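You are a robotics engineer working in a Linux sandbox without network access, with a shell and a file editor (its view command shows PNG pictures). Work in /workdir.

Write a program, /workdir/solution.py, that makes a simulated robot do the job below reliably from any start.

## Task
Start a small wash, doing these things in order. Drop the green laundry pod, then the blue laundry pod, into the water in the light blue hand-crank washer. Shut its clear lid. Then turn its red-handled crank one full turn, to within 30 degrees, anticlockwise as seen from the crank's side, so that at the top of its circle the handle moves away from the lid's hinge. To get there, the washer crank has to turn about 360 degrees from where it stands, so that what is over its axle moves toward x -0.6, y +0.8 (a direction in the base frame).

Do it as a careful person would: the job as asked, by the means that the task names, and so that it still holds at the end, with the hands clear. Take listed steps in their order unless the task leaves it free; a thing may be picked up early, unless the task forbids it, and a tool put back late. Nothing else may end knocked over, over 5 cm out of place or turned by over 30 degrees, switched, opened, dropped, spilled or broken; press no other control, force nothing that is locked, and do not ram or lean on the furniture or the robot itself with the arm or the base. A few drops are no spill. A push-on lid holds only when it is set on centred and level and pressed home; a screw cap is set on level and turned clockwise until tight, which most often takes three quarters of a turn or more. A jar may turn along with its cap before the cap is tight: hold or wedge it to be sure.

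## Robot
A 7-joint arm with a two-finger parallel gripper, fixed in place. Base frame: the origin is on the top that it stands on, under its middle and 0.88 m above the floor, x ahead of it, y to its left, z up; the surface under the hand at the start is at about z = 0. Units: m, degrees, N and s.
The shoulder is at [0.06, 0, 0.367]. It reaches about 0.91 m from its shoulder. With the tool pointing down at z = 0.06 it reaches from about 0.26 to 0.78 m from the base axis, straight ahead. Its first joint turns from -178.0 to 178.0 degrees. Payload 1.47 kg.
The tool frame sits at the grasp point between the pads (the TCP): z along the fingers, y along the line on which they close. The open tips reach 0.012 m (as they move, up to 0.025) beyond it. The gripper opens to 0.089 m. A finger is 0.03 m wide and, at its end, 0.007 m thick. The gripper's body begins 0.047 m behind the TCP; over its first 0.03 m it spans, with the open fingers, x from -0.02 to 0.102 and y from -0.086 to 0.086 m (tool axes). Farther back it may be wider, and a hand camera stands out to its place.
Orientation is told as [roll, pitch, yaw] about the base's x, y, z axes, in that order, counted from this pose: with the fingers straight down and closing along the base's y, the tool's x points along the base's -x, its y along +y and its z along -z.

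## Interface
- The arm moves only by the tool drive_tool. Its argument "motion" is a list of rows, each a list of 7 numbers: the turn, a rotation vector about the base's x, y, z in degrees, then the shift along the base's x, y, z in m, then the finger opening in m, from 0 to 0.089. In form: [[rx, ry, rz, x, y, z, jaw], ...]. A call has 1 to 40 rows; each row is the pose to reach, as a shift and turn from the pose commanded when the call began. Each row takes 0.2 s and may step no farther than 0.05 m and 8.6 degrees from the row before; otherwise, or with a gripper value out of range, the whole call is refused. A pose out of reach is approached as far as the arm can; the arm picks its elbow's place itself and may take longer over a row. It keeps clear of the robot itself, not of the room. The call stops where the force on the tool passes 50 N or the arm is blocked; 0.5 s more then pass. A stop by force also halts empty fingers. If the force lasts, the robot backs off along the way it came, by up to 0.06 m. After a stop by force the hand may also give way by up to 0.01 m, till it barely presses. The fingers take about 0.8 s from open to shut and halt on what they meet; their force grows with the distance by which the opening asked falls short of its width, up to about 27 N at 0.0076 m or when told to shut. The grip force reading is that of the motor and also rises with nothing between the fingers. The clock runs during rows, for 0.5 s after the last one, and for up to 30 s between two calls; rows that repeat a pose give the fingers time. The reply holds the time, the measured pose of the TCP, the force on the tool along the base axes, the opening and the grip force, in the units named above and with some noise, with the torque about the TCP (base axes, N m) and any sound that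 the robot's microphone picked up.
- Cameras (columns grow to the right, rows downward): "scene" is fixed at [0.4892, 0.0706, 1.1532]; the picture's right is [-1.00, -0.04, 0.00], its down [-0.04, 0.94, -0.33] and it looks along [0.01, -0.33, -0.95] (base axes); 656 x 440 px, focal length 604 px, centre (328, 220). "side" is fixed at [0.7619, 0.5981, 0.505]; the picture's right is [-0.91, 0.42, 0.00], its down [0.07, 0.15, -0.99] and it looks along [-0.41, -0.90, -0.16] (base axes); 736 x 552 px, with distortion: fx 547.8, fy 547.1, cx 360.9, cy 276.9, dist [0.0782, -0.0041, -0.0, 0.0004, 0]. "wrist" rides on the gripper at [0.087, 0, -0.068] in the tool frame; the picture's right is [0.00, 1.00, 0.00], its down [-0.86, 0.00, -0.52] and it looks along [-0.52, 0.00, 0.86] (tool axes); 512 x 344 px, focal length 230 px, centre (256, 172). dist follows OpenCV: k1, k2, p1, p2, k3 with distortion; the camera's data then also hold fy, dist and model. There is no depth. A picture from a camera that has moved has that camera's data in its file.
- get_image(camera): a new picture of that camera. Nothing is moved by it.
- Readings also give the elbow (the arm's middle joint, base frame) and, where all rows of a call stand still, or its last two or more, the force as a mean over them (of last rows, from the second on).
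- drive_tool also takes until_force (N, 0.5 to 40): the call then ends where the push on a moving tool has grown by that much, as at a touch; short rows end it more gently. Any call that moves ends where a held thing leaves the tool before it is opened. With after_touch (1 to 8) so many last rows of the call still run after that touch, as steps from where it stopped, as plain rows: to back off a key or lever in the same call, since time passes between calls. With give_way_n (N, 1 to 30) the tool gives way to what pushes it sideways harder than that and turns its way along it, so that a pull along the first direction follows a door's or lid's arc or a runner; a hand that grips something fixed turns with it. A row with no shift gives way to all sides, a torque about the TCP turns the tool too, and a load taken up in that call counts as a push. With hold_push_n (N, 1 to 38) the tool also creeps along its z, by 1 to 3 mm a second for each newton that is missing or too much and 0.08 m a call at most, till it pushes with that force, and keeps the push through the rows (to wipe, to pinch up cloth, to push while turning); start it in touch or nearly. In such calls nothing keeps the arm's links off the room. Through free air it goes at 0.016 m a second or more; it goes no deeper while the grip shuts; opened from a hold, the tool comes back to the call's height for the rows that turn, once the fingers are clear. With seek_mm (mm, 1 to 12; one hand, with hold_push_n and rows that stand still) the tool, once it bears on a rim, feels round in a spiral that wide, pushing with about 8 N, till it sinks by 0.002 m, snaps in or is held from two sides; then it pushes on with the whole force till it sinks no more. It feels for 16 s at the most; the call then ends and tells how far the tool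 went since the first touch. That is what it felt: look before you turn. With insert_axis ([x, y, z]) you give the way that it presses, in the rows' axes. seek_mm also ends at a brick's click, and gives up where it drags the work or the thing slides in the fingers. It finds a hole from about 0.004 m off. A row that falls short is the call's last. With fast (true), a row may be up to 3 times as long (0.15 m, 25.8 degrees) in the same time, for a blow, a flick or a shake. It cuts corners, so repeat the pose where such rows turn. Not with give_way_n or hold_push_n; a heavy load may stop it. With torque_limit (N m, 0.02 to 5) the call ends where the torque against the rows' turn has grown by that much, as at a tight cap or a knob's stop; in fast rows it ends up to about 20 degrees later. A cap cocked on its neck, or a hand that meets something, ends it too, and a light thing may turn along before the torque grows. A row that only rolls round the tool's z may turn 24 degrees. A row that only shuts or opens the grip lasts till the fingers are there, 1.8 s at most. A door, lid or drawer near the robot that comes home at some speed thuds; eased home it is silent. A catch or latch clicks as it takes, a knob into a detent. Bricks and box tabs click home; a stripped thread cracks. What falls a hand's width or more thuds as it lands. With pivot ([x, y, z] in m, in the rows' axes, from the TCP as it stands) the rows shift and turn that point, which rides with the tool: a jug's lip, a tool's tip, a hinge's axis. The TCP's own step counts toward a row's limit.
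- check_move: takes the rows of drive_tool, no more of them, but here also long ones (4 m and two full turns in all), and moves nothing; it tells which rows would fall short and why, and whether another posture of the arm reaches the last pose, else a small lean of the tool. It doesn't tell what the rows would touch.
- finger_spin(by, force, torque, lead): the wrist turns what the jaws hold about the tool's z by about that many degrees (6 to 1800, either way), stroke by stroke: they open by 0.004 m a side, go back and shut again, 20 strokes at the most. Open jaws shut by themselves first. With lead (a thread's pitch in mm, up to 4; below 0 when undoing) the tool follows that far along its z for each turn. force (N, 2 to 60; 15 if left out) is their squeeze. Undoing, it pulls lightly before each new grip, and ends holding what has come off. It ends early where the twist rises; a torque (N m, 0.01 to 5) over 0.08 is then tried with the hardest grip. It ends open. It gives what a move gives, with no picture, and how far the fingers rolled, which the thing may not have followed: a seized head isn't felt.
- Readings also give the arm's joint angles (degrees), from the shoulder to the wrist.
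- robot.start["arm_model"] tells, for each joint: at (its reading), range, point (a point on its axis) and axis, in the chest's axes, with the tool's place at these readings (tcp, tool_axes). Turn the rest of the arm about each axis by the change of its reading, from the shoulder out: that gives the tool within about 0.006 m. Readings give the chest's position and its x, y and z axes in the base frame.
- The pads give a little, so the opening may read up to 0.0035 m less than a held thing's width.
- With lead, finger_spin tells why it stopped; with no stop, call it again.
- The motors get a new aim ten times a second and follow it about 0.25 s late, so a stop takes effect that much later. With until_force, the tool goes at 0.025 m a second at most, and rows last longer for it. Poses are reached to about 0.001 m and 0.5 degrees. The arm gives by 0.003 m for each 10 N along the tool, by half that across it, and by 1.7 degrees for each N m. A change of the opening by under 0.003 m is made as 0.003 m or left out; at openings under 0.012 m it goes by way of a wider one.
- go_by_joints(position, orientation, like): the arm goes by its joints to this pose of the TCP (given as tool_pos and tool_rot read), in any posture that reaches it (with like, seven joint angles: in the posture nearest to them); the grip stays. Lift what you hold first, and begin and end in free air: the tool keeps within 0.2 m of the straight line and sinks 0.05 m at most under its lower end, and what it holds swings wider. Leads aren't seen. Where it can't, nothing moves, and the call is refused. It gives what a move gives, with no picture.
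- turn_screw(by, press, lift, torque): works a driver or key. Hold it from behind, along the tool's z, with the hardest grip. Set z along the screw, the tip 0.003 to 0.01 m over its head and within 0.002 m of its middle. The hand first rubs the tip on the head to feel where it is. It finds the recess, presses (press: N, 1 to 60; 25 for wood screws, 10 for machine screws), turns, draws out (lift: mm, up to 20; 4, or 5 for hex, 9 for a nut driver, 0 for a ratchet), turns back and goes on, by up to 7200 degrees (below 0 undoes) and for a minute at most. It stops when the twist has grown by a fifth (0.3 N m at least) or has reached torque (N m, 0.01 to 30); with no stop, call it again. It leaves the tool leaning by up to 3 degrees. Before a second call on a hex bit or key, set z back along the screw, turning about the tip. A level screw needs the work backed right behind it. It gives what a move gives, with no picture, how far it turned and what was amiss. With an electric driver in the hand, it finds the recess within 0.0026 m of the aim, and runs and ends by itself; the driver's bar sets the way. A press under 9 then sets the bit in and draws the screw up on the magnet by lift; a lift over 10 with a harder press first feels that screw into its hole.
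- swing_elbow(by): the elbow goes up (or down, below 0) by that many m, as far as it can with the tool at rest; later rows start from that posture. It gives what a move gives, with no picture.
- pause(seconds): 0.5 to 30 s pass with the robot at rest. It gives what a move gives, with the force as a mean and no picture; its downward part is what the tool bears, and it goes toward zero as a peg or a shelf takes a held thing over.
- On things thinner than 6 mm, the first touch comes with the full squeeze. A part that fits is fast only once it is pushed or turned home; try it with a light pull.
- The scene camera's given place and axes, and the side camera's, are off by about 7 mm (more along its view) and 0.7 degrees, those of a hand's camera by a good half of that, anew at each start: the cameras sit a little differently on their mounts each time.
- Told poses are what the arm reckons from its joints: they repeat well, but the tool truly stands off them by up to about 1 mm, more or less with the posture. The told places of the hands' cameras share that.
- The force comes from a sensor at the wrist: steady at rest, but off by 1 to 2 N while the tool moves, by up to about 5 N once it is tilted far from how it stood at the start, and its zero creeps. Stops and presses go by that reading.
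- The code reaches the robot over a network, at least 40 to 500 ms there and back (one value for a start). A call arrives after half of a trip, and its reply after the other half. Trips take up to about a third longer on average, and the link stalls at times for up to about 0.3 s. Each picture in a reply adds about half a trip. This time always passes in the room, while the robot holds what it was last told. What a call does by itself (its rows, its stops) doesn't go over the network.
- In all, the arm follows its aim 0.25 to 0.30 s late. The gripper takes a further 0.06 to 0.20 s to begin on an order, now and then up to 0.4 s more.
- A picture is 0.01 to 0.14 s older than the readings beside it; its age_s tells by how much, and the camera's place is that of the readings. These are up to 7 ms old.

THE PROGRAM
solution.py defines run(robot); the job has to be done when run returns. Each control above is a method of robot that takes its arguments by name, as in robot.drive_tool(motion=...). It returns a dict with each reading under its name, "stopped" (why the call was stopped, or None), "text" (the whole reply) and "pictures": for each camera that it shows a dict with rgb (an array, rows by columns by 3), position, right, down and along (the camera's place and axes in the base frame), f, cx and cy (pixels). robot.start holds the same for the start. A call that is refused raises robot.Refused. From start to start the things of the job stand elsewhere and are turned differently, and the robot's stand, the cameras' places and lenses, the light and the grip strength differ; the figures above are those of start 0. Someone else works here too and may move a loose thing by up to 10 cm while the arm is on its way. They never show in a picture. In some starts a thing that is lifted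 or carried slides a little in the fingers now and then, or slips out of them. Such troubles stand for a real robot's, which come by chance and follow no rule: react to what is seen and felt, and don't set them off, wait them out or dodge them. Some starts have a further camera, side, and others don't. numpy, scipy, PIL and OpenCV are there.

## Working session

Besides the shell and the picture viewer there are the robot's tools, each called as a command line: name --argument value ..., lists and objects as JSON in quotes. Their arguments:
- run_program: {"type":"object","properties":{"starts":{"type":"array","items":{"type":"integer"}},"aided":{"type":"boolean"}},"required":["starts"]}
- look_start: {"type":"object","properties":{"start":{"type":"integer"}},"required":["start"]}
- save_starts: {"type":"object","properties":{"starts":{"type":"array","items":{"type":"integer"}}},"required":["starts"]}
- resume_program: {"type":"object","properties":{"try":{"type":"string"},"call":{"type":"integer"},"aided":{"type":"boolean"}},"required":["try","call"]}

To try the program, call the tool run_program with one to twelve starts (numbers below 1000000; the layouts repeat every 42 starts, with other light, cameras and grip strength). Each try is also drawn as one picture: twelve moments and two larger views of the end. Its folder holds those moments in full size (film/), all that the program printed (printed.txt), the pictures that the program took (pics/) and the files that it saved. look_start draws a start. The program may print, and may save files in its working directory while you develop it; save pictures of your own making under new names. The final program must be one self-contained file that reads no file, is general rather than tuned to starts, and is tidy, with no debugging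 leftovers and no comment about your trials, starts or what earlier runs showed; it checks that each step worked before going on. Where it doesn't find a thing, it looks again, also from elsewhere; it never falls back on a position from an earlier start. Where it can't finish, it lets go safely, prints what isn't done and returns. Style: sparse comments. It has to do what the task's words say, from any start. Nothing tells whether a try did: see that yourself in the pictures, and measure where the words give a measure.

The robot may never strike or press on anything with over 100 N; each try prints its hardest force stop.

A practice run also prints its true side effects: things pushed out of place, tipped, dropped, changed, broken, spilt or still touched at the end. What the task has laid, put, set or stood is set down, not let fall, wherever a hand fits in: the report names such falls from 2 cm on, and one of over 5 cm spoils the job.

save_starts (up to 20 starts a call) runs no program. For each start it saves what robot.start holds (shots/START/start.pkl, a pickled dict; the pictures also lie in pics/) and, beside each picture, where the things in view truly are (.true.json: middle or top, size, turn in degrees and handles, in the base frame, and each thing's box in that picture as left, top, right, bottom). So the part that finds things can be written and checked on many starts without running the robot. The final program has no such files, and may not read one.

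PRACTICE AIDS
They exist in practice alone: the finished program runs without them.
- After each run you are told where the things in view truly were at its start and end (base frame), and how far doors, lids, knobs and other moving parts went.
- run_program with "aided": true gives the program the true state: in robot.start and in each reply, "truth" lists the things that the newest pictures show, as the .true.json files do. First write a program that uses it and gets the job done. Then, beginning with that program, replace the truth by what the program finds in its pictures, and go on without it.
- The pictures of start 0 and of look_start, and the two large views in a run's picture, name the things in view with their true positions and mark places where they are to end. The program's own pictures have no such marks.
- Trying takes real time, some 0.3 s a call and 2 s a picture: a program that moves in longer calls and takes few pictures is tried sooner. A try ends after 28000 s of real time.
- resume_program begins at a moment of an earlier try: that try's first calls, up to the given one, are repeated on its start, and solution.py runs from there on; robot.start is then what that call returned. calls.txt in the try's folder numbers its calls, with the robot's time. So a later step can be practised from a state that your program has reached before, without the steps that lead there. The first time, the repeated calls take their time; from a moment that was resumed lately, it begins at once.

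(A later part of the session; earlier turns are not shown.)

```bash
cd /workdir; mkdir -p dev; cat > dev/summ.py <<'E'
import pickle,json,glob,os,numpy as np
for s in sorted(int(os.path.basename(p)) for p in glob.glob('shots/*')):
    if not os.path.exists(f'shots/{s}/start.pkl'): continue
    d=pickle.load(open(f'shots/{s}/start.pkl','rb'))
    T=json.load(open(f'shots/{s}/pics/000_scene.true.json'))['things']
    print('==',s,d['tool_pos'],d['tool_rot'],d['joint angles'],d['chest position'],list(d['pictures']), 'scene',d['pictures']['scene']['position'],d['pictures']['scene']['rgb'].shape,d['pictures']['scene']['f'], d['pictures']['scene'].get('dist'))
    for t in T:
        print('   ',{k:v for k,v in t.items() if k not in('box','moves','foot_top_z','tilt')})
E
python3 dev/summ.py | cut -c1-260
```

```text
== 0 [0.326, 0.0254, 0.5894] [-0.1, 0.0, 0.1] [53.8, -36.6, -24.3, 99.7, -15.6, 113.6, -152.5] [0.0001, -0.0, 0.367] ['scene', 'wrist', 'side'] scene [0.4892 0.0706 1.1532] (440, 656, 3) 604.4 None
    {'name': 'laundry pod', 'centre': [0.336, -0.144, 0.009], 'size': [0.04, 0.04, 0.017], 'yaw': 90.0}
    {'name': 'hand-crank washer', 'centre': [0.557, -0.168, 0.109], 'size': [0.255, 0.237, 0.218], 'yaw': -144.0}
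    {'name': 'laundry pod', 'centre': [0.231, -0.2, 0.009], 'size': [0.04, 0.04, 0.017], 'yaw': 54.0}
    {'name': 'hand-crank washer lid', 'centre': [0.606, -0.231, 0.333], 'handles': [[0.611, -0.237, 0.387]], 'axis': [0.8, 0.59, 0.0], 'pivot': [0.624, -0.256, 0.216], 'now': 74.7, 'shut_open': [0.0, 100.0]}
    {'name': 'washer crank', 'centre': [0.422, -0.256, 0.201], 'handles': [[0.404, -0.269, 0.225]], 'axis': [-0.8, -0.59, 0.0], 'pivot': [0.444, -0.239, 0.15], 'now': -0.0, 'shut_open': [0.0, 360.0]}
    {'name': 'floor cleaner bottle', 'centre': [0.09, -0.309, 0.709], 'size': [0.08, 0.056, 0.238], 'yaw': 172.0}
== 1 [0.2957, -0.1242, 0.6385] [0.0, 0.0, 0.0] [-41.1, -25.1, 7.4, 86.5, 3.6, 118.3, 147.2] [0.0, -0.0001, 0.367] ['scene', 'wrist', 'side'] scene [ 0.2726 -0.2161  1.2352] (440, 656, 3) 604.4 None
    {'name': 'laundry pod', 'centre': [0.217, -0.027, 0.009], 'size': [0.04, 0.04, 0.017], 'yaw': 61.0}
    {'name': 'hand-crank washer', 'centre': [0.665, -0.023, 0.109], 'size': [0.255, 0.237, 0.218], 'yaw': 150.0}
    {'name': 'laundry pod', 'centre': [0.367, -0.144, 0.009], 'size': [0.04, 0.04, 0.017], 'yaw': 82.0}
    {'name': 'hand-crank washer lid', 'centre': [0.627, -0.094, 0.333], 'handles': [[0.623, -0.1, 0.387]], 'axis': [0.86, -0.5, 0.0], 'pivot': [0.612, -0.12, 0.216], 'now': 74.7, 'shut_open': [0.0, 100.0]}
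    {'name': 'washer crank', 'centre': [0.531, 0.066, 0.201], 'handles': [[0.512, 0.077, 0.225]], 'axis': [-0.86, 0.5, 0.0], 'pivot': [0.555, 0.052, 0.15], 'now': -0.0, 'shut_open': [0.0, 360.0]}
    {'name': 'floor cleaner bottle', 'centre': [0.09, -0.309, 0.709], 'size': [0.08, 0.056, 0.238], 'yaw': 172.0}
    {'name': 'drain cleaner bottle', 'centre': [-0.004, -0.309, 0.699], 'size': [0.064, 0.056, 0.218], 'yaw': 179.0}
    {'name': 'drain cleaner bottle', 'centre': [-0.004, -0.38, 0.699], 'size': [0.064, 0.056, 0.218], 'yaw': -178.0}
    {'name': 'bulb box', 'centre': [0.431, -0.32, 0.995], 'size': [0.062, 0.062, 0.11], 'yaw': -173.0}
    {'name': 'toilet cleaner bottle', 'centre': [-0.096, -0.312, 0.692], 'size': [0.08, 0.046, 0.203], 'yaw': 171.0}
== 2 [0.3388, -0.1958, 0.6267] [0.0, 0.0, 0.0] [-43.3, -13.6, 6.1, 79.6, 1.5, 113.9, 143.3] [-0.0, 0.0002, 0.3671] ['scene', 'wrist', 'side'] scene [0.4238 0.0698 1.2111] (440, 656, 3) 604.4 None
    {'name': 'laundry pod', 'centre': [0.332, -0.124, 0.009], 'size': [0.04, 0.04, 0.017], 'yaw': -66.0}
    {'name': 'hand-crank washer', 'centre': [0.678, -0.096, 0.109], 'size': [0.255, 0.237, 0.218], 'yaw': 111.0}
    {'name': 'laundry pod', 'centre': [0.22, -0.157, 0.009], 'size': [0.04, 0.04, 0.017], 'yaw': 121.0}
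    {'name': 'hand-crank washer lid', 'centre': [0.604, -0.127, 0.333], 'handles': [[0.597, -0.129, 0.387]], 'axis': [0.35, -0.94, 0.0], 'pivot': [0.576, -0.137, 0.216], 'now': 74.7, 'shut_open': [0.0, 100.0]}
    {'name': 'washer crank', 'centre': [0.63, 0.057, 0.201], 'handles': [[0.623, 0.078, 0.225]], 'axis': [-0.35, 0.94, 0.0], 'pivot': [0.64, 0.031, 0.15], 'now': -0.0, 'shut_open': [0.0, 360.0]}
    {'name': 'floor cleaner bottle', 'centre': [0.09, -0.309, 0.709], 'size': [0.08, 0.056, 0.238], 'yaw': 172.0}
    {'name': 'dryer sheet box', 'centre': [0.722, -0.305, 0.635], 'size': [0.12, 0.05, 0.09], 'yaw': -179.0}
    {'name': 'colour sheet box', 'centre': [0.722, -0.37, 0.635], 'size': [0.12, 0.05, 0.09], 'yaw': -178.0}
== 3 [0.3223, 0.049, 0.5897] [0.0, -0.1, 0.0] [63.2, -37.8, -25.9, 99.5, -17.1, 114.4, -145.0] [0.0, 0.0001, 0.367] ['scene', 'wrist', 'side'] scene [0.5255 0.0017 1.2046] (440, 656, 3) 575.8 None
    {'name': 'laundry pod', 'centre': [0.282, 0.029, 0.009], 'size': [0.04, 0.04, 0.017], 'yaw': 172.0}
    {'name': 'hand-crank washer', 'centre': [0.58, -0.231, 0.109], 'size': [0.255, 0.237, 0.218], 'yaw': 145.0}
    {'name': 'laundry pod', 'centre': [0.219, -0.059, 0.009], 'size': [0.04, 0.04, 0.017], 'yaw': -133.0}
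    {'name': 'hand-crank washer lid', 'centre': [0.536, -0.299, 0.333], 'handles': [[0.532, -0.305, 0.387]], 'axis': [0.82, -0.57, 0.0], 'pivot': [0.519, -0.324, 0.216], 'now': 74.7, 'shut_open': [0.0, 100.0]}
    {'name': 'washer crank', 'centre': [0.453, -0.132, 0.201], 'handles': [[0.435, -0.12, 0.225]], 'axis': [-0.82, 0.57, 0.0], 'pivot': [0.476, -0.148, 0.15], 'now': -0.0, 'shut_open': [0.0, 360.0]}
    {'name': 'floor cleaner bottle', 'centre': [0.09, -0.309, 0.709], 'size': [0.08, 0.056, 0.238], 'yaw': 172.0}
== 4 [0.2745, -0.227, 0.6128] [0.1, 0.1, 0.0] [-54.1, -20.3, 4.9, 88.3, 1.9, 112.1, 131.2] [-0.0002, 0.0, 0.3672] ['scene', 'wrist', 'side'] scene [0.2766 0.0458 1.1856] (440, 656, 3) 494.2 None
    {'name': 'laundry pod', 'centre': [0.426, -0.126, 0.009], 'size': [0.04, 0.04, 0.017], 'yaw': -65.0}
    {'name': 'hand-crank washer', 'centre': [0.696, -0.039, 0.109], 'size': [0.255, 0.237, 0.218], 'yaw': 118.0}
    {'name': 'laundry pod', 'centre': [0.273, 0.037, 0.009], 'size': [0.04, 0.04, 0.017], 'yaw': 105.0}
    {'name': 'hand-crank washer lid', 'centre': [0.626, -0.079, 0.333], 'handles': [[0.619, -0.083, 0.387]], 'axis': [0.47, -0.88, 0.0], 'pivot': [0.599, -0.094, 0.216], 'now': 74.7, 'shut_open': [0.0, 100.0]}
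    {'name': 'washer crank', 'centre': [0.628, 0.107, 0.201], 'handles': [[0.618, 0.126, 0.225]], 'axis': [-0.47, 0.88, 0.0], 'pivot': [0.641, 0.082, 0.15], 'now': -0.0, 'shut_open': [0.0, 360.0]}
    {'name': 'floor cleaner bottle', 'centre': [0.09, -0.259, 0.709], 'size': [0.08, 0.056, 0.238], 'yaw': 172.0}
    {'name': 'floor cleaner bottle', 'centre': [0.091, -0.332, 0.709], 'size': [0.08, 0.056, 0.238], 'yaw': 175.0}
    {'name': 'drain cleaner bottle', 'centre': [-0.004, -0.259, 0.699], 'size': [0.064, 0.056, 0.218], 'yaw': 179.0}
    {'name': 'drain cleaner bottle', 'centre': [-0.004, -0.33, 0.699], 'size': [0.064, 0.056, 0.218], 'yaw': -178.0}
    {'name': 'drain cleaner bottle cap', 'centre': [-0.004, -0.33, 0.802], 'size': [0.034, 0.034, 0.02], 'yaw': -178.0}
    {'name': 'toilet cleaner bottle', 'centre': [-0.096, -0.262, 0.692], 'size': [0.08, 0.046, 0.203], 'yaw': 171.0}
    {'name': 'toilet cleaner bottle', 'centre': [-0.092, -0.325, 0.692], 'size': [0.08, 0.046, 0.203], 'yaw': -180.0}
    {'name': 'detergent dispenser pump', 'centre': [0.21, -0.292, 0.22], 'handles': [[0.21, -0.309, 0.228]], 'axis': [0.0, 0.0, -1.0], 'now': -0.0, 'shut_open': [0.0, 0.014]}
    {'name': 'toilet cleaner bottle cap', 'centre': [-0.092, -0.325, 0.787], 'size': [0.034, 0.034, 0.02], 'yaw': -180.0}
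    {'name': 'dryer sheet box', 'centre': [0.722, -0.255, 0.635], 'size': [0.12, 0.05, 0.09], 'yaw': -179.0}
== 5 [0.4275, 0.1767, 0.58] [0.0, 0.0, 0.0] [40.3, -6.4, -13.0, 81.3, -1.5, 104.8, -153.0] [-0.0002, 0.0001, 0.3671] ['scene', 'wrist', 'side'] scene [ 0.1946 -0.1824  1.2524] (440, 656, 3) 438.8 None
    {'name': 'laundry pod', 'centre': [0.215, 0.044, 0.009], 'size': [0.04, 0.04, 0.017], 'yaw': -152.0}
    {'name': 'hand-crank washer', 'centre': [0.661, 0.006, 0.109], 'size': [0.255, 0.237, 0.218], 'yaw': -84.0}
    {'name': 'laundry pod', 'centre': [0.275, -0.212, 0.009], 'size': [0.04, 0.04, 0.017], 'yaw': 101.0}
    {'name': 'hand-crank washer lid', 'centre': [0.74, 0.017, 0.333], 'handles': [[0.748, 0.017, 0.387]], 'axis': [-0.11, 0.99, 0.0], 'pivot': [0.77, 0.02, 0.216], 'now': 74.7, 'shut_open': [0.0, 100.0]}
    {'name': 'washer crank', 'centre': [0.668, -0.155, 0.201], 'handles': [[0.671, -0.177, 0.225]], 'axis': [0.11, -0.99, 0.0], 'pivot': [0.665, -0.127, 0.15], 'now': -0.0, 'shut_open': [0.0, 360.0]}
== 7 [0.3271, -0.0035, 0.5901] [0.0, -0.2, 0.0] [-35.6, -33.8, 18.3, 100.2, 10.9, 111.7, 163.9] [0.0002, -0.0001, 0.3672] ['scene', 'wrist', 'side'] scene [ 0.3596 -0.2151  1.189 ] (440, 656, 3) 557.0 None
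    {'name': 'laundry pod', 'centre': [0.279, -0.112, 0.009], 'size': [0.04, 0.04, 0.017], 'yaw': 75.0}
    {'name': 'hand-crank washer', 'centre': [0.652, -0.068, 0.109], 'size': [0.255, 0.237, 0.218], 'yaw': 74.0}
    {'name': 'laundry pod', 'centre': [0.374, 0.123, 0.009], 'size': [0.04, 0.04, 0.017], 'yaw': -98.0}
    {'name': 'hand-crank washer lid', 'centre': [0.574, -0.048, 0.333], 'handles': [[0.567, -0.046, 0.387]], 'axis': [-0.28, -0.96, 0.0], 'pivot': [0.545, -0.039, 0.216], 'now': 74.7, 'shut_open': [0.0, 100.0]}
    {'name': 'washer crank', 'centre': [0.706, 0.083, 0.201], 'handles': [[0.712, 0.104, 0.225]], 'axis': [0.28, 0.96, 0.0], 'pivot': [0.698, 0.057, 0.15], 'now': -0.0, 'shut_open': [0.0, 360.0]}
    {'name': 'floor cleaner bottle', 'centre': [0.04, -0.259, 0.709], 'size': [0.08, 0.056, 0.238], 'yaw': 172.0}
    {'name': 'dryer sheet box', 'centre': [0.672, -0.255, 0.635], 'size': [0.12, 0.05, 0.09], 'yaw': -179.0}
    {'name': 'floor cleaner bottle', 'centre': [0.041, -0.332, 0.709], 'size': [0.08, 0.056, 0.238], 'yaw': 175.0}
== 9 [0.31, -0.2394, 0.6156] [0.2, -0.2, -0.2] [-36.9, -14.0, -5.3, 82.3, -1.1, 111.6, 137.8] [0.0001, -0.0001, 0.367] ['scene', 'wrist', 'side'] scene [0.6205 0.1609 1.1479] (440, 656, 3) 498.5 None
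    {'name': 'laundry pod', 'centre': [0.339, -0.165, 0.009], 'size': [0.04, 0.04, 0.017], 'yaw': -70.0}
    {'name': 'hand-crank washer', 'centre': [0.63, -0.168, 0.109], 'size': [0.255, 0.237, 0.218], 'yaw': -162.0}
    {'name': 'laundry pod', 'centre': [0.494, 0.089, 0.009], 'size': [0.04, 0.04, 0.017], 'yaw': 69.0}
    {'name': 'hand-crank washer lid', 'centre': [0.657, -0.243, 0.333], 'handles': [[0.659, -0.25, 0.387]], 'axis': [0.95, 0.31, 0.0], 'pivot': [0.666, -0.272, 0.216], 'now': 74.7, 'shut_open': [0.0, 100.0]}
    {'name': 'washer crank', 'centre': [0.474, -0.208, 0.201], 'handles': [[0.453, -0.215, 0.225]], 'axis': [-0.95, -0.31, 0.0], 'pivot': [0.501, -0.2, 0.15], 'now': -0.0, 'shut_open': [0.0, 360.0]}
    {'name': 'floor cleaner bottle', 'centre': [0.04, -0.309, 0.709], 'size': [0.08, 0.056, 0.238], 'yaw': 172.0}
    {'name': 'floor cleaner bottle', 'centre': [0.041, -0.382, 0.709], 'size': [0.08, 0.056, 0.238], 'yaw': 175.0}
    {'name': 'floor cleaner bottle cap', 'centre': [0.04, -0.309, 0.822], 'size': [0.034, 0.034, 0.02], 'yaw': 172.0}
    {'name': 'dryer sheet box', 'centre': [0.672, -0.305, 0.635], 'size': [0.12, 0.05, 0.09], 'yaw': -179.0}
    {'name': 'drain cleaner bottle', 'centre': [-0.054, -0.309, 0.699], 'size': [0.064, 0.056, 0.218], 'yaw': 179.0}
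    {'name': 'colour sheet box', 'centre': [0.672, -0.37, 0.635], 'size': [0.12, 0.05, 0.09], 'yaw': -178.0}
    {'name': 'colour sheet box', 'centre': [0.672, -0.436, 0.635], 'size': [0.12, 0.05, 0.09], 'yaw': 178.0}
    {'name': 'drain cleaner bottle cap', 'centre': [-0.054, -0.309, 0.802], 'size': [0.034, 0.034, 0.02], 'yaw': 179.0}
    {'name': 'detergent dispenser pump', 'centre': [0.16, -0.342, 0.22], 'handles': [[0.16, -0.359, 0.228]], 'axis': [0.0, 0.0, -1.0], 'now': -0.0, 'shut_open': [0.0, 0.014]}
== 10 [0.3727, 0.1213, 0.6102] [0.0, 0.0, -0.1] [78.5, -23.6, -37.0, 85.1, -15.1, 113.4, -142.1] [-0.0001, -0.0, 0.3671] ['scene', 'wrist', 'side'] scene [ 0.2762 -0.1434  1.2012] (440, 656, 3) 429.1 None
    {'name': 'laundry pod', 'centre': [0.362, -0.062, 0.009], 'size': [0.04, 0.04, 0.017], 'yaw': 49.0}
    {'name': 'hand-crank washer', 'centre': [0.647, 0.014, 0.109], 'size': [0.255, 0.237, 0.218], 'yaw': -94.0}
    {'name': 'laundry pod', 'centre': [0.239, -0.071, 0.009], 'size': [0.04, 0.04, 0.017], 'yaw': -40.0}
    {'name': 'hand-crank washer lid', 'centre': [0.728, 0.011, 0.333], 'handles': [[0.735, 0.01, 0.387]], 'axis': [0.07, 1.0, 0.0], 'pivot': [0.758, 0.009, 0.216], 'now': 74.7, 'shut_open': [0.0, 100.0]}
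    {'name': 'washer crank', 'centre': [0.627, -0.146, 0.201], 'handles': [[0.625, -0.168, 0.225]], 'axis': [-0.07, -1.0, 0.0], 'pivot': [0.629, -0.118, 0.15], 'now': -0.0, 'shut_open': [0.0, 360.0]}
== 11 [0.338, 0.1976, 0.641] [0.0, 0.0, 0.0] [44.9, -11.4, -7.3, 74.6, -1.6, 116.8, -142.9] [0.0, -0.0001, 0.367] ['scene', 'wrist', 'side'] scene [ 0.2915 -0.1193  1.1706] (440, 656, 3) 604.4 None
    {'name': 'laundry pod', 'centre': [0.234, 0.065, 0.009], 'size': [0.04, 0.04, 0.017], 'yaw': -76.0}
    {'name': 'hand-crank washer', 'centre': [0.505, -0.046, 0.109], 'size': [0.255, 0.237, 0.218], 'yaw': 157.0}
    {'name': 'laundry pod', 'centre': [0.275, -0.204, 0.009], 'size': [0.04, 0.04, 0.017], 'yaw': -178.0}
    {'name': 'hand-crank washer lid', 'centre': [0.475, -0.12, 0.333], 'handles': [[0.472, -0.127, 0.387]], 'axis': [0.92, -0.4, 0.0], 'pivot': [0.463, -0.148, 0.216], 'now': 74.7, 'shut_open': [0.0, 100.0]}
    {'name': 'washer crank', 'centre': [0.361, 0.027, 0.201], 'handles': [[0.341, 0.035, 0.225]], 'axis': [-0.92, 0.4, 0.0], 'pivot': [0.387, 0.016, 0.15], 'now': -0.0, 'shut_open': [0.0, 360.0]}
== 12 [0.4022, -0.1787, 0.5904] [0.0, 0.1, 0.0] [-49.0, -9.9, 17.9, 82.6, 3.1, 106.9, 149.5] [0.0, -0.0001, 0.3669] ['scene', 'wrist', 'side'] scene [0.3385 0.0773 1.2389] (440, 656, 3) 472.1 None
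    {'name': 'laundry pod', 'centre': [0.247, 0.026, 0.009], 'size': [0.04, 0.04, 0.017], 'yaw': -173.0}
    {'name': 'hand-crank washer', 'centre': [0.606, -0.193, 0.109], 'size': [0.255, 0.237, 0.218], 'yaw': -6.0}
    {'name': 'laundry pod', 'centre': [0.267, -0.095, 0.009], 'size': [0.04, 0.04, 0.017], 'yaw': 30.0}
    {'name': 'hand-crank washer lid', 'centre': [0.612, -0.113, 0.333], 'handles': [[0.613, -0.105, 0.387]], 'axis': [-1.0, 0.1, 0.0], 'pivot': [0.615, -0.083, 0.216], 'now': 74.7, 'shut_open': [0.0, 100.0]}
    {'name': 'washer crank', 'centre': [0.765, -0.218, 0.201], 'handles': [[0.787, -0.22, 0.225]], 'axis': [1.0, -0.1, 0.0], 'pivot': [0.737, -0.215, 0.15], 'now': -0.0, 'shut_open': [0.0, 360.0]}
    {'name': 'dryer sheet box', 'centre': [0.672, -0.305, 0.635], 'size': [0.12, 0.05, 0.09], 'yaw': -179.0}
    {'name': 'colour sheet box', 'centre': [0.672, -0.37, 0.635], 'size': [0.12, 0.05, 0.09], 'yaw': -178.0}
    {'name': 'colour sheet box', 'centre': [0.672, -0.436, 0.635], 'size': [0.12, 0.05, 0.09], 'yaw': 178.0}
    {'name': 'floor cleaner bottle', 'centre': [0.04, -0.309, 0.709], 'size': [0.08, 0.056, 0.238], 'yaw': 172.0}
    {'name': 'floor cleaner bottle', 'centre': [0.041, -0.382, 0.709], 'size': [0.08, 0.056, 0.238], 'yaw': 175.0}
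    {'name': 'salt block', 'centre': [0.814, -0.313, 0.62], 'size': [0.108, 0.068, 0.06], 'yaw': -177.0}
== 13 [0.2231, -0.322, 0.5887] [0.0, -0.1, 0.0] [-67.9, -14.3, 3.6, 87.8, 1.0, 106.5, 115.9] [0.0002, -0.0002, 0.367] ['scene', 'wrist', 'side'] scene [ 0.3513 -0.3191  1.2681] (440, 656, 3) 501.0 None
    {'name': 'laundry pod', 'centre': [0.364, -0.377, 0.009], 'size': [0.04, 0.04, 0.017], 'yaw': -159.0}
    {'name': 'hand-crank washer', 'centre': [0.444, -0.57, 0.109], 'size': [0.255, 0.237, 0.218], 'yaw': -146.0}
< truncated lines 108-148 >
...], 'axis': [-0.66, -0.75, 0.0], 'pivot': [0.294, -0.507, 0.216], 'now': 74.7, 'shut_open': [0.0, 100.0]}
    {'name': 'washer crank', 'centre': [0.492, -0.464, 0.201], 'handles': [[0.507, -0.447, 0.225]], 'axis': [0.66, 0.75, 0.0], 'pivot': [0.474, -0.485, 0.15], 'now': -0.0, 'shut_open': [0.0, 360.0]}
== 18 [0.1858, -0.261, 0.6578] [0.1, 0.0, 0.1] [-70.7, -17.9, 4.1, 76.8, 1.5, 121.1, 113.9] [-0.0, -0.0001, 0.3671] ['scene', 'wrist', 'side'] scene [ 0.0791 -0.4738  1.2402] (440, 656, 3) 604.4 None
    {'name': 'laundry pod', 'centre': [0.189, -0.132, 0.009], 'size': [0.04, 0.04, 0.017], 'yaw': 160.0}
    {'name': 'hand-crank washer', 'centre': [0.343, -0.557, 0.109], 'size': [0.255, 0.237, 0.218], 'yaw': -7.0}
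    {'name': 'laundry pod', 'centre': [0.125, -0.231, 0.009], 'size': [0.04, 0.04, 0.017], 'yaw': 61.0}
    {'name': 'hand-crank washer lid', 'centre': [0.35, -0.477, 0.333], 'handles': [[0.351, -0.47, 0.387]], 'axis': [-0.99, 0.12, 0.0], 'pivot': [0.353, -0.447, 0.216], 'now': 74.7, 'shut_open': [0.0, 100.0]}
    {'name': 'washer crank', 'centre': [0.501, -0.586, 0.201], 'handles': [[0.523, -0.588, 0.225]], 'axis': [0.99, -0.12, 0.0], 'pivot': [0.473, -0.582, 0.15], 'now': -0.0, 'shut_open': [0.0, 360.0]}
    {'name': 'floor cleaner bottle', 'centre': [-0.19, -0.247, 0.709], 'size': [0.08, 0.056, 0.238], 'yaw': 127.0}
    {'name': 'floor cleaner bottle', 'centre': [-0.24, -0.299, 0.709], 'size': [0.08, 0.056, 0.238], 'yaw': 130.0}
    {'name': 'bulb box', 'centre': [0.043, -0.496, 0.995], 'size': [0.062, 0.062, 0.11], 'yaw': 142.0}
    {'name': 'dryer sheet box', 'centre': [0.26, -0.691, 0.635], 'size': [0.12, 0.05, 0.09], 'yaw': 136.0}
== 19 [0.3891, 0.0087, 0.5921] [0.0, 0.0, 0.0] [77.8, -35.3, -41.9, 90.1, -25.2, 115.3, -149.8] [0.0, 0.0, 0.3671] ['scene', 'wrist', 'side'] scene [ 0.4054 -0.2674  1.2512] (440, 656, 3) 604.4 None
    {'name': 'laundry pod', 'centre': [0.184, 0.01, 0.009], 'size': [0.04, 0.04, 0.017], 'yaw': -151.0}
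    {'name': 'hand-crank washer', 'centre': [0.55, -0.076, 0.109], 'size': [0.255, 0.237, 0.218], 'yaw': 48.0}
    {'name': 'laundry pod', 'centre': [0.057, -0.149, 0.009], 'size': [0.04, 0.04, 0.017], 'yaw': 73.0}
    {'name': 'hand-crank washer lid', 'centre': [0.488, -0.024, 0.333], 'handles': [[0.483, -0.019, 0.387]], 'axis': [-0.67, -0.75, 0.0], 'pivot': [0.465, -0.004, 0.216], 'now': 74.7, 'shut_open': [0.0, 100.0]}
    {'name': 'washer crank', 'centre': [0.663, 0.038, 0.201], 'handles': [[0.678, 0.054, 0.225]], 'axis': [0.67, 0.75, 0.0], 'pivot': [0.645, 0.017, 0.15], 'now': -0.0, 'shut_open': [0.0, 360.0]}
    {'name': 'floor cleaner bottle', 'centre': [0.09, -0.309, 0.709], 'size': [0.08, 0.056, 0.238], 'yaw': 172.0}
== 20 [0.2988, -0.1135, 0.6444] [-0.1, 0.0, 0.0] [-41.3, -24.8, 8.9, 84.9, 4.2, 119.5, 148.8] [-0.0, 0.0001, 0.3671] ['scene', 'wrist', 'side'] scene [ 0.6513 -0.2555  1.1295] (440, 656, 3) 604.4 None
    {'name': 'laundry pod', 'centre': [0.312, -0.012, 0.009], 'size': [0.04, 0.04, 0.017], 'yaw': 19.0}
    {'name': 'hand-crank washer', 'centre': [0.567, -0.12, 0.109], 'size': [0.255, 0.237, 0.218], 'yaw': 148.0}
    {'name': 'laundry pod', 'centre': [0.256, -0.208, 0.009], 'size': [0.04, 0.04, 0.017], 'yaw': -91.0}
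    {'name': 'hand-crank washer lid', 'centre': [0.526, -0.189, 0.333], 'handles': [[0.522, -0.195, 0.387]], 'axis': [0.85, -0.53, 0.0], 'pivot': [0.51, -0.215, 0.216], 'now': 74.7, 'shut_open': [0.0, 100.0]}
    {'name': 'washer crank', 'centre': [0.436, -0.026, 0.201], 'handles': [[0.417, -0.014, 0.225]], 'axis': [-0.85, 0.53, 0.0], 'pivot': [0.46, -0.041, 0.15], 'now': -0.0, 'shut_open': [0.0, 360.0]}
    {'name': 'floor cleaner bottle', 'centre': [0.09, -0.309, 0.709], 'size': [0.08, 0.056, 0.238], 'yaw': 172.0}
    {'name': 'floor cleaner bottle', 'centre': [0.091, -0.382, 0.709], 'size': [0.08, 0.056, 0.238], 'yaw': 175.0}
    {'name': 'drain cleaner bottle', 'centre': [-0.004, -0.309, 0.699], 'size': [0.064, 0.056, 0.218], 'yaw': 179.0}
    {'name': 'drain cleaner bottle', 'centre': [-0.004, -0.38, 0.699], 'size': [0.064, 0.056, 0.218], 'yaw': -178.0}
    {'name': 'toilet cleaner bottle', 'centre': [-0.096, -0.312, 0.692], 'size': [0.08, 0.046, 0.203], 'yaw': 171.0}
== 21 [-0.0085, 0.3752, 0.6146] [0.1, 0.0, 0.0] [93.0, -7.4, 6.3, 76.0, 0.9, 111.3, -80.5] [0.0001, -0.0, 0.3669] ['scene', 'wrist', 'side'] scene [ 0.1127 -0.1093  1.2911] (440, 656, 3) 386.1 None
    {'name': 'laundry pod', 'centre': [-0.023, -0.164, 0.009], 'size': [0.04, 0.04, 0.017], 'yaw': 41.0}
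    {'name': 'hand-crank washer', 'centre': [0.202, 0.408, 0.109], 'size': [0.255, 0.237, 0.218], 'yaw': -55.0}
    {'name': 'laundry pod', 'centre': [0.195, 0.066, 0.009], 'size': [0.04, 0.04, 0.017], 'yaw': 139.0}
    {'name': 'hand-crank washer lid', 'centre': [0.267, 0.456, 0.333], 'handles': [[0.273, 0.461, 0.387]], 'axis': [-0.57, 0.82, 0.0], 'pivot': [0.291, 0.474, 0.216], 'now': 74.7, 'shut_open': [0.0, 100.0]}
    {'name': 'washer crank', 'centre': [0.286, 0.271, 0.201], 'handles': [[0.298, 0.253, 0.225]], 'axis': [0.57, -0.82, 0.0], 'pivot': [0.27, 0.294, 0.15], 'now': -0.0, 'shut_open': [0.0, 360.0]}
    {'name': 'dryer sheet box', 'centre': [0.305, 0.523, 0.635], 'size': [0.12, 0.05, 0.09], 'yaw': -89.0}
    {'name': 'colour sheet box', 'centre': [0.37, 0.522, 0.635], 'size': [0.12, 0.05, 0.09], 'yaw': -88.0}
    {'name': 'salt block', 'centre': [0.313, 0.664, 0.62], 'size': [0.108, 0.068, 0.06], 'yaw': -87.0}
== 22 [0.3177, 0.2297, 0.6118] [0.0, -0.1, 0.0] [40.6, -14.7, 0.8, 83.7, 0.2, 110.9, -138.6] [-0.0001, -0.0002, 0.3669] ['scene', 'wrist', 'side'] scene [0.3693 0.0838 1.1608] (440, 656, 3) 465.8 None
    {'name': 'laundry pod', 'centre': [0.369, 0.05, 0.009], 'size': [0.04, 0.04, 0.017], 'yaw': 53.0}
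    {'name': 'hand-crank washer', 'centre': [0.665, -0.068, 0.109], 'size': [0.255, 0.237, 0.218], 'yaw': 115.0}
    {'name': 'laundry pod', 'centre': [0.339, -0.016, 0.009], 'size': [0.04, 0.04, 0.017], 'yaw': -106.0}
    {'name': 'hand-crank washer lid', 'centre': [0.593, -0.104, 0.333], 'handles': [[0.587, -0.107, 0.387]], 'axis': [0.42, -0.91, 0.0], 'pivot': [0.566, -0.116, 0.216], 'now': 74.7, 'shut_open': [0.0, 100.0]}
    {'name': 'washer crank', 'centre': [0.607, 0.082, 0.201], 'handles': [[0.598, 0.102, 0.225]], 'axis': [-0.42, 0.91, 0.0], 'pivot': [0.619, 0.057, 0.15], 'now': -0.0, 'shut_open': [0.0, 360.0]}
== 23 [0.2118, 0.2406, 0.6471] [0.1, -0.1, 0.0] [45.0, -20.9, 7.8, 81.5, 3.1, 119.0, -126.2] [-0.0001, 0.0, 0.3672] ['scene', 'wrist', 'side'] scene [0.4473 0.2503 1.2316] (440, 656, 3) 604.4 None
    {'name': 'laundry pod', 'centre': [0.208, -0.022, 0.009], 'size': [0.04, 0.04, 0.017], 'yaw': -10.0}
    {'name': 'hand-crank washer', 'centre': [0.709, -0.019, 0.109], 'size': [0.255, 0.237, 0.218], 'yaw': 77.0}
    {'name': 'laundry pod', 'centre': [0.498, 0.044, 0.009], 'size': [0.04, 0.04, 0.017], 'yaw': -43.0}
    {'name': 'hand-crank washer lid', 'centre': [0.63, -0.003, 0.333], 'handles': [[0.623, -0.002, 0.387]], 'axis': [-0.22, -0.98, 0.0], 'pivot': [0.601, 0.003, 0.216], 'now': 74.7, 'shut_open': [0.0, 100.0]}
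    {'name': 'washer crank', 'centre': [0.754, 0.136, 0.201], 'handles': [[0.758, 0.158, 0.225]], 'axis': [0.22, 0.98, 0.0], 'pivot': [0.747, 0.109, 0.15], 'now': -0.0, 'shut_open': [0.0, 360.0]}
== 24 [0.3913, -0.0194, 0.6208] [0.0, 0.0, 0.1] [-110.8, -47.2, 42.1, 78.2, 41.6, 132.2, 131.6] [-0.0001, -0.0002, 0.367] ['scene', 'wrist', 'side'] scene [0.4665 0.2196 1.1988] (440, 656, 3) 604.4 None
    {'name': 'laundry pod', 'centre': [0.23, -0.21, 0.009], 'size': [0.04, 0.04, 0.017], 'yaw': -136.0}
    {'name': 'hand-crank washer', 'centre': [0.691, -0.06, 0.109], 'size': [0.255, 0.237, 0.218], 'yaw': 97.0}
    {'name': 'laundry pod', 'centre': [0.412, -0.034, 0.009], 'size': [0.04, 0.04, 0.017], 'yaw': -42.0}
    {'name': 'hand-crank washer lid', 'centre': [0.612, -0.071, 0.333], 'handles': [[0.605, -0.072, 0.387]], 'axis': [0.11, -0.99, 0.0], 'pivot': [0.582, -0.075, 0.216], 'now': 74.7, 'shut_open': [0.0, 100.0]}
    {'name': 'washer crank', 'centre': [0.682, 0.101, 0.201], 'handles': [[0.68, 0.123, 0.225]], 'axis': [-0.11, 0.99, 0.0], 'pivot': [0.685, 0.073, 0.15], 'now': -0.0, 'shut_open': [0.0, 360.0]}
    {'name': 'floor cleaner bottle', 'centre': [0.09, -0.309, 0.709], 'size': [0.08, 0.056, 0.238], 'yaw': 172.0}
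    {'name': 'dryer sheet box', 'centre': [0.722, -0.305, 0.635], 'size': [0.12, 0.05, 0.09], 'yaw': -179.0}
== 25 [0.1498, -0.2832, 0.6629] [0.0, 0.0, 0.1] [-72.0, -15.8, -0.3, 74.0, -0.1, 121.8, 107.6] [-0.0, -0.0001, 0.3669] ['scene', 'wrist', 'side'] scene [ 0.215  -0.1145  1.1564] (440, 656, 3) 407.4 None
    {'name': 'laundry pod', 'centre': [0.146, -0.322, 0.009], 'size': [0.04, 0.04, 0.017], 'yaw': 9.0}
    {'name': 'hand-crank washer', 'centre': [0.288, -0.53, 0.109], 'size': [0.255, 0.237, 0.218], 'yaw': -118.0}
    {'name': 'laundry pod', 'centre': [0.013, -0.238, 0.009], 'size': [0.04, 0.04, 0.017], 'yaw': -143.0}
    {'name': 'hand-crank washer lid', 'centre': [0.36, -0.567, 0.333], 'handles': [[0.366, -0.57, 0.387]], 'axis': [0.48, 0.88, 0.0], 'pivot': [0.387, -0.581, 0.216], 'now': 74.7, 'shut_open': [0.0, 100.0]}
    {'name': 'washer crank', 'centre': [0.203, -0.667, 0.201], 'handles': [[0.193, -0.687, 0.225]], 'axis': [-0.48, -0.88, 0.0], 'pivot': [0.217, -0.643, 0.15], 'now': -0.0, 'shut_open': [0.0, 360.0]}
    {'name': 'dryer sheet box', 'centre': [0.225, -0.656, 0.635], 'size': [0.12, 0.05, 0.09], 'yaw': 136.0}
    {'name': 'floor cleaner bottle', 'centre': [-0.225, -0.211, 0.709], 'size': [0.08, 0.056, 0.238], 'yaw': 127.0}
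    {'name': 'colour sheet box', 'centre': [0.178, -0.701, 0.635], 'size': [0.12, 0.05, 0.09], 'yaw': 137.0}
    {'name': 'floor cleaner bottle', 'centre': [-0.276, -0.264, 0.709], 'size': [0.08, 0.056, 0.238], 'yaw': 130.0}
== 26 [0.3749, 0.1123, 0.5619] [0.1, 0.0, 0.0] [63.4, -26.4, -28.8, 98.7, -12.7, 104.4, -146.1] [0.0002, 0.0, 0.367] ['scene', 'wrist', 'side'] scene [0.5675 0.0663 1.1623] (440, 656, 3) 604.4 None
    {'name': 'laundry pod', 'centre': [0.445, 0.011, 0.009], 'size': [0.04, 0.04, 0.017], 'yaw': -147.0}
    {'name': 'hand-crank washer', 'centre': [0.69, -0.161, 0.109], 'size': [0.255, 0.237, 0.218], 'yaw': 158.0}
    {'name': 'laundry pod', 'centre': [0.356, -0.051, 0.009], 'size': [0.04, 0.04, 0.017], 'yaw': -33.0}
    {'name': 'hand-crank washer lid', 'centre': [0.662, -0.236, 0.333], 'handles': [[0.66, -0.243, 0.387]], 'axis': [0.93, -0.37, 0.0], 'pivot': [0.651, -0.264, 0.216], 'now': 74.7, 'shut_open': [0.0, 100.0]}
    {'name': 'washer crank', 'centre': [0.545, -0.092, 0.201], 'handles': [[0.524, -0.084, 0.225]], 'axis': [-0.93, 0.37, 0.0], 'pivot': [0.571, -0.102, 0.15], 'now': -0.0, 'shut_open': [0.0, 360.0]}
== 27 [0.0172, -0.3197, 0.6566] [-0.1, 0.1, -0.1] [-105.6, -12.4, 5.9, 72.2, 1.4, 120.1, 80.9] [-0.0001, -0.0001, 0.367] ['scene', 'wrist', 'side'] scene [ 0.4194 -0.4688  1.2807] (440, 656, 3) 417.4 None
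    {'name': 'laundry pod', 'centre': [0.391, -0.534, 0.009], 'size': [0.04, 0.04, 0.017], 'yaw': 98.0}
    {'name': 'hand-crank washer', 'centre': [0.235, -0.266, 0.109], 'size': [0.255, 0.237, 0.218], 'yaw': -103.0}
    {'name': 'laundry pod', 'centre': [0.614, -0.488, 0.009], 'size': [0.04, 0.04, 0.017], 'yaw': -27.0}
    {'name': 'hand-crank washer lid', 'centre': [0.314, -0.282, 0.333], 'handles': [[0.321, -0.283, 0.387]], 'axis': [0.22, 0.98, 0.0], 'pivot': [0.343, -0.288, 0.216], 'now': 74.7, 'shut_open': [0.0, 100.0]}
    {'name': 'washer crank', 'centre': [0.19, -0.421, 0.201], 'handles': [[0.185, -0.442, 0.225]], 'axis': [-0.22, -0.98, 0.0], 'pivot': [0.196, -0.393, 0.15], 'now': -0.0, 'shut_open': [0.0, 360.0]}
== 29 [0.3253, 0.154, 0.6434] [0.1, -0.1, 0.1] [66.4, -19.7, -23.2, 79.4, -8.7, 118.4, -139.8] [0.0, 0.0, 0.367] ['scene', 'wrist', 'side'] scene [ 0.4752 -0.1478  1.2207] (440, 656, 3) 604.4 None
    {'name': 'laundry pod', 'centre': [0.277, 0.078, 0.009], 'size': [0.04, 0.04, 0.017], 'yaw': -139.0}
    {'name': 'hand-crank washer', 'centre': [0.694, -0.032, 0.109], 'size': [0.255, 0.237, 0.218], 'yaw': -167.0}
    {'name': 'laundry pod', 'centre': [0.5, 0.091, 0.009], 'size': [0.04, 0.04, 0.017], 'yaw': 120.0}
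    {'name': 'hand-crank washer lid', 'centre': [0.713, -0.11, 0.333], 'handles': [[0.715, -0.117, 0.387]], 'axis': [0.98, 0.22, 0.0], 'pivot': [0.72, -0.139, 0.216], 'now': 74.7, 'shut_open': [0.0, 100.0]}
    {'name': 'washer crank', 'centre': [0.535, -0.057, 0.201], 'handles': [[0.513, -0.062, 0.225]], 'axis': [-0.98, -0.22, 0.0], 'pivot': [0.562, -0.051, 0.15], 'now': -0.0, 'shut_open': [0.0, 360.0]}
== 30 [0.2624, -0.3233, 0.5943] [0.0, 0.0, 0.1] [-60.6, -9.8, 2.2, 82.4, 0.4, 107.4, 121.6] [-0.0002, 0.0, 0.3671] ['scene', 'wrist', 'side'] scene [ 0.1781 -0.3965  1.248 ] (440, 656, 3) 483.3 None
    {'name': 'laundry pod', 'centre': [0.164, -0.335, 0.009], 'size': [0.04, 0.04, 0.017], 'yaw': 115.0}
    {'name': 'hand-crank washer', 'centre': [0.351, -0.625, 0.109], 'size': [0.255, 0.237, 0.218], 'yaw': 116.0}
    {'name': 'laundry pod', 'centre': [0.118, -0.199, 0.009], 'size': [0.04, 0.04, 0.017], 'yaw': 4.0}
    {'name': 'hand-crank washer lid', 'centre': [0.279, -0.662, 0.333], 'handles': [[0.273, -0.665, 0.387]], 'axis': [0.43, -0.9, 0.0], 'pivot': [0.252, -0.675, 0.216], 'now': 74.7, 'shut_open': [0.0, 100.0]}
    {'name': 'washer crank', 'centre': [0.29, -0.476, 0.201], 'handles': [[0.28, -0.456, 0.225]], 'axis': [-0.43, 0.9, 0.0], 'pivot': [0.302, -0.501, 0.15], 'now': -0.0, 'shut_open': [0.0, 360.0]}
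    {'name': 'dryer sheet box', 'centre': [0.295, -0.726, 0.635], 'size': [0.12, 0.05, 0.09], 'yaw': 136.0}
    {'name': 'floor cleaner bottle', 'centre': [-0.155, -0.282, 0.709], 'size': [0.08, 0.056, 0.238], 'yaw': 127.0}
== 31 [0.2368, -0.2158, 0.6417] [0.0, 0.0, 0.1] [-55.5, -22.2, 2.9, 83.9, 1.2, 118.3, 127.7] [0.0, 0.0002, 0.367] ['scene', 'wrist', 'side'] scene [ 0.0665 -0.3593  1.1782] (440, 656, 3) 604.4 None
    {'name': 'laundry pod', 'centre': [0.039, -0.26, 0.009], 'size': [0.04, 0.04, 0.017], 'yaw': 151.0}
    {'name': 'hand-crank washer', 'centre': [0.302, -0.432, 0.109], 'size': [0.255, 0.237, 0.218], 'yaw': 132.0}
    {'name': 'laundry pod', 'centre': [0.044, -0.17, 0.009], 'size': [0.04, 0.04, 0.017], 'yaw': 119.0}
    {'name': 'hand-crank washer lid', 'centre': [0.244, -0.488, 0.333], 'handles': [[0.239, -0.493, 0.387]], 'axis': [0.67, -0.74, 0.0], 'pivot': [0.222, -0.509, 0.216], 'now': 74.7, 'shut_open': [0.0, 100.0]}
    {'name': 'washer crank', 'centre': [0.201, -0.307, 0.201], 'handles': [[0.186, -0.291, 0.225]], 'axis': [-0.67, 0.74, 0.0], 'pivot': [0.219, -0.328, 0.15], 'now': -0.0, 'shut_open': [0.0, 360.0]}
    {'name': 'floor cleaner bottle', 'centre': [-0.155, -0.282, 0.709], 'size': [0.08, 0.056, 0.238], 'yaw': 127.0}
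    {'name': 'floor cleaner bottle cap', 'centre': [-0.155, -0.282, 0.822], 'size': [0.034, 0.034, 0.02], 'yaw': 127.0}
```

save_starts --starts '[32,33,34,35,36,37,38,39,40,41,48,50,70]'

```text
shots/32: start.pkl, pics/000_scene.true.json, pics/000_wrist.true.json, pics/000_side.true.json
shots/33: start.pkl, pics/000_scene.true.json, pics/000_wrist.true.json, pics/000_side.true.json
shots/34: start.pkl, pics/000_scene.true.json, pics/000_wrist.true.json, pics/000_side.true.json
shots/35: start.pkl, pics/000_scene.true.json, pics/000_wrist.true.json, pics/000_side.true.json
shots/36: start.pkl, pics/000_scene.true.json, pics/000_wrist.true.json, pics/000_side.true.json
shots/37: start.pkl, pics/000_scene.true.json, pics/000_wrist.true.json, pics/000_side.true.json
shots/38: start.pkl, pics/000_scene.true.json, pics/000_wrist.true.json, pics/000_side.true.json
shots/39: start.pkl, pics/000_scene.true.json, pics/000_wrist.true.json, pics/000_side.true.json
shots/40: start.pkl, pics/000_scene.true.json, pics/000_wrist.true.json, pics/000_side.true.json
start 41: the simulator could not run this start; take another
start 48: the simulator could not run this start; take another
start 50: the simulator could not run this start; take another
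start 70: the simulator could not run this start; take another
```

```bash
cd /workdir; cat > dev/common.py <<'E'
import pickle,json,glob,os,numpy as np,cv2
def starts():
    return [s for s in sorted(int(os.path.basename(p)) for p in glob.glob('/workdir/shots/*')) if os.path.exists(f'/workdir/shots/{s}/start.pkl')]
def load(s):
    d=pickle.load(open(f'/workdir/shots/{s}/start.pkl','rb'))
    T={}
    pods=[]
    others=[]
    for f in glob.glob(f'/workdir/shots/{s}/pics/*.true.json'):
        for t in json.load(open(f))['things']:
            if t['name']=='laundry pod':
                if t['centre'] not in [p['centre'] for p in pods]: pods.append(t)
            elif t['name'] in('hand-crank washer','hand-crank washer lid','washer crank'): T[t['name']]=t
            elif t['centre'] not in [p['centre'] for p in others]: others.append(t)
    T['pods']=pods;T['others']=others
    return d,T
def montage(ims,cols,scale=1.0,labels=None):
    ims=[cv2.resize(i,None,fx=scale,fy=scale,interpolation=cv2.INTER_AREA if scale<1 else cv2.INTER_CUBIC) for i in ims]
    h=max(i.shape[0] for i in ims);w=max(i.shape[1] for i in ims)
    rows=(len(ims)+cols-1)//cols
    M=np.zeros((rows*h,cols*w,3),np.uint8)
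    for k,i in enumerate(ims):
        r,c=divmod(k,cols);M[r*h:r*h+i.shape[0],c*w:c*w+i.shape[1]]=i
        if labels: cv2.putText(M,str(labels[k]),(c*w+4,r*h+18),cv2.FONT_HERSHEY_SIMPLEX,0.6,(255,0,0),2)
    return M
def save(p,rgb): cv2.imwrite(p,rgb[...,::-1])
E
cat > dev/summ.py <<'E'
from common import *
for s in starts():
    d,T=load(s)
    L=T['hand-crank washer lid'];C=T['washer crank'];W=T['hand-crank washer']
    a=np.array(C['axis']);c=np.array(C['pivot'])-a*0.135
    sh=[o for o in T['others'] if o['name']=='dryer sheet box']
    print(s,'c',c[:2].round(2),'r %.2f'%np.hypot(*c[:2]),'yaw',W['yaw'],'rel %d'%((W['yaw']-np.degrees(np.arctan2(c[1],c[0]))+180)%360-180),'lid',L['now'],'cr',C['now'],[ (p['centre'][:2],round(float(np.hypot(*p['centre'][:2])),2)) for p in T['pods']],len(d['pictures']),[(o['centre'],o['yaw']) for o in sh[:1]])
E
cd dev; python3 summ.py; python3 -c "
from common import *
S=starts()
for k in range(0,len(S),12):
    save(f'm_scene{k//12}.png',montage([load(s)[0]['pictures']['scene']['rgb'] for s in S[k:k+12]],3,0.8,S[k:k+12]))
"
```

```text
0 c [ 0.55 -0.16] r 0.57 yaw -144.0 rel -127 lid 74.7 cr -0.0 [([0.336, -0.144], 0.37), ([0.231, -0.2], 0.31)] 3 []
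1 c [ 0.67 -0.02] r 0.67 yaw 150.0 rel 151 lid 74.7 cr -0.0 [([0.217, -0.027], 0.22), ([0.367, -0.144], 0.39)] 3 []
2 c [ 0.69 -0.1 ] r 0.69 yaw 111.0 rel 118 lid 74.7 cr -0.0 [([0.332, -0.124], 0.35), ([0.22, -0.157], 0.27)] 3 [([0.722, -0.305, 0.635], -179.0)]
3 c [ 0.59 -0.22] r 0.63 yaw 145.0 rel 165 lid 74.7 cr -0.0 [([0.282, 0.029], 0.28), ([0.219, -0.059], 0.23)] 3 []
4 c [ 0.7  -0.04] r 0.71 yaw 118.0 rel 120 lid 74.7 cr -0.0 [([0.426, -0.126], 0.44), ([0.273, 0.037], 0.28)] 3 [([0.722, -0.255, 0.635], -179.0)]
5 c [0.65 0.01] r 0.65 yaw -84.0 rel -84 lid 74.7 cr -0.0 [([0.215, 0.044], 0.22), ([0.275, -0.212], 0.35)] 3 []
7 c [ 0.66 -0.07] r 0.66 yaw 74.0 rel 80 lid 74.7 cr -0.0 [([0.279, -0.112], 0.3), ([0.374, 0.123], 0.39)] 3 [([0.672, -0.255, 0.635], -179.0)]
9 c [ 0.63 -0.16] r 0.65 yaw -162.0 rel -147 lid 74.7 cr -0.0 [([0.339, -0.165], 0.38), ([0.494, 0.089], 0.5)] 3 [([0.672, -0.305, 0.635], -179.0)]
10 c [0.64 0.02] r 0.64 yaw -94.0 rel -95 lid 74.7 cr -0.0 [([0.362, -0.062], 0.37), ([0.239, -0.071], 0.25)] 3 []
11 c [ 0.51 -0.04] r 0.51 yaw 157.0 rel 161 lid 74.7 cr -0.0 [([0.234, 0.065], 0.24), ([0.275, -0.204], 0.34)] 3 []
12 c [ 0.6 -0.2] r 0.63 yaw -6.0 rel 12 lid 74.7 cr -0.0 [([0.247, 0.026], 0.25), ([0.267, -0.095], 0.28)] 3 [([0.672, -0.305, 0.635], -179.0)]
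13 c [ 0.44 -0.56] r 0.71 yaw -146.0 rel -94 lid 74.7 cr -0.0 [([0.364, -0.377], 0.52), ([0.225, -0.123], 0.26)] 3 [([0.295, -0.726, 0.635], 136.0)]
14 c [ 0.62 -0.06] r 0.62 yaw -47.0 rel -41 lid 74.7 cr -0.0 [([0.339, -0.015], 0.34), ([0.369, -0.084], 0.38)] 3 []
15 c [ 0.61 -0.2 ] r 0.64 yaw -172.0 rel -154 lid 74.7 cr -0.0 [([0.285, -0.021], 0.29), ([0.549, 0.005], 0.55)] 3 [([0.672, -0.305, 0.635], -179.0)]
16 c [ 0.64 -0.14] r 0.65 yaw 8.0 rel 20 lid 74.7 cr -0.0 [([0.369, 0.08], 0.38), ([0.284, 0.015], 0.28)] 3 [([0.722, -0.305, 0.635], -179.0)]
17 c [ 0.38 -0.59] r 0.70 yaw 49.0 rel 105 lid 74.7 cr -0.0 [([0.192, -0.146], 0.24), ([0.166, -0.389], 0.42)] 3 []
18 c [ 0.34 -0.57] r 0.66 yaw -7.0 rel 52 lid 74.7 cr -0.0 [([0.189, -0.132], 0.23), ([0.125, -0.231], 0.26)] 3 [([0.26, -0.691, 0.635], 136.0)]
19 c [ 0.55 -0.08] r 0.56 yaw 48.0 rel 56 lid 74.7 cr -0.0 [([0.184, 0.01], 0.18), ([0.057, -0.149], 0.16)] 3 []
20 c [ 0.57 -0.11] r 0.59 yaw 148.0 rel 159 lid 74.7 cr -0.0 [([0.312, -0.012], 0.31), ([0.256, -0.208], 0.33)] 3 []
21 c [0.19 0.4 ] r 0.45 yaw -55.0 rel -119 lid 74.7 cr -0.0 [([-0.023, -0.164], 0.17), ([0.195, 0.066], 0.21)] 3 [([0.305, 0.523, 0.635], -89.0)]
22 c [ 0.68 -0.07] r 0.68 yaw 115.0 rel 120 lid 74.7 cr -0.0 [([0.369, 0.05], 0.37), ([0.339, -0.016], 0.34)] 3 []
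23 c [ 0.72 -0.02] r 0.72 yaw 77.0 rel 78 lid 74.7 cr -0.0 [([0.208, -0.022], 0.21), ([0.498, 0.044], 0.5)] 3 []
24 c [ 0.7  -0.06] r 0.70 yaw 97.0 rel 101 lid 74.7 cr -0.0 [([0.23, -0.21], 0.31), ([0.412, -0.034], 0.41)] 3 [([0.722, -0.305, 0.635], -179.0)]
25 c [ 0.28 -0.52] r 0.60 yaw -118.0 rel -56 lid 74.7 cr -0.0 [([0.146, -0.322], 0.35), ([0.013, -0.238], 0.24)] 3 [([0.225, -0.656, 0.635], 136.0)]
26 c [ 0.7  -0.15] r 0.71 yaw 158.0 rel 170 lid 74.7 cr -0.0 [([0.445, 0.011], 0.45), ([0.356, -0.051], 0.36)] 3 []
27 c [ 0.23 -0.26] r 0.34 yaw -103.0 rel -53 lid 74.7 cr -0.0 [([0.391, -0.534], 0.66), ([0.614, -0.488], 0.78)] 3 []
29 c [ 0.69 -0.02] r 0.69 yaw -167.0 rel -165 lid 74.7 cr -0.0 [([0.277, 0.078], 0.29), ([0.5, 0.091], 0.51)] 3 []
30 c [ 0.36 -0.62] r 0.72 yaw 116.0 rel 175 lid 74.7 cr -0.0 [([0.164, -0.335], 0.37), ([0.118, -0.199], 0.23)] 3 [([0.295, -0.726, 0.635], 136.0)]
31 c [ 0.31 -0.43] r 0.53 yaw 132.0 rel -173 lid 74.7 cr -0.0 [([0.039, -0.26], 0.26), ([0.044, -0.17], 0.18)] 3 []
32 c [ 0.37 -0.51] r 0.63 yaw 46.0 rel 99 lid 74.7 cr -0.0 [([0.079, -0.247], 0.26), ([0.17, -0.18], 0.25)] 3 [([0.295, -0.726, 0.635], 136.0)]
33 c [0.56 0.29] r 0.63 yaw 179.0 rel 151 lid 74.7 cr -0.0 [([0.201, -0.03], 0.2), ([0.379, 0.11], 0.39)] 3 []
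34 c [ 0.64 -0.11] r 0.65 yaw -92.0 rel -81 lid 74.7 cr -0.0 [([0.54, 0.075], 0.55), ([0.255, -0.15], 0.3)] 3 []
35 c [ 0.65 -0.05] r 0.65 yaw 3.0 rel 7 lid 74.7 cr -0.0 [([0.427, -0.163], 0.46), ([0.218, -0.214], 0.31)] 3 [([0.622, -0.305, 0.635], -179.0)]
36 c [ 0.55 -0.05] r 0.55 yaw -94.0 rel -88 lid 74.7 cr -0.0 [([-0.025, -0.145], 0.15), ([0.266, -0.096], 0.28)] 3 [([0.722, -0.305, 0.635], -179.0)]
37 c [0.66 0.02] r 0.66 yaw -157.0 rel -158 lid 74.7 cr -0.0 [([0.039, -0.154], 0.16), ([0.22, -0.002], 0.22)] 3 []
38 c [ 0.66 -0.12] r 0.67 yaw 177.0 rel -172 lid 74.7 cr -0.0 [([0.296, 0.082], 0.31), ([0.348, -0.033], 0.35)] 3 [([0.722, -0.305, 0.635], -179.0)]
39 c [ 0.69 -0.2 ] r 0.72 yaw 80.0 rel 96 lid 74.7 cr -0.0 [([0.253, 0.037], 0.26), ([0.395, -0.198], 0.44)] 3 []
40 c [ 0.61 -0.11] r 0.62 yaw 119.0 rel 129 lid 74.7 cr -0.0 [([0.242, -0.051], 0.25), ([0.197, -0.223], 0.3)] 3 [([0.722, -0.305, 0.635], -179.0)]
```

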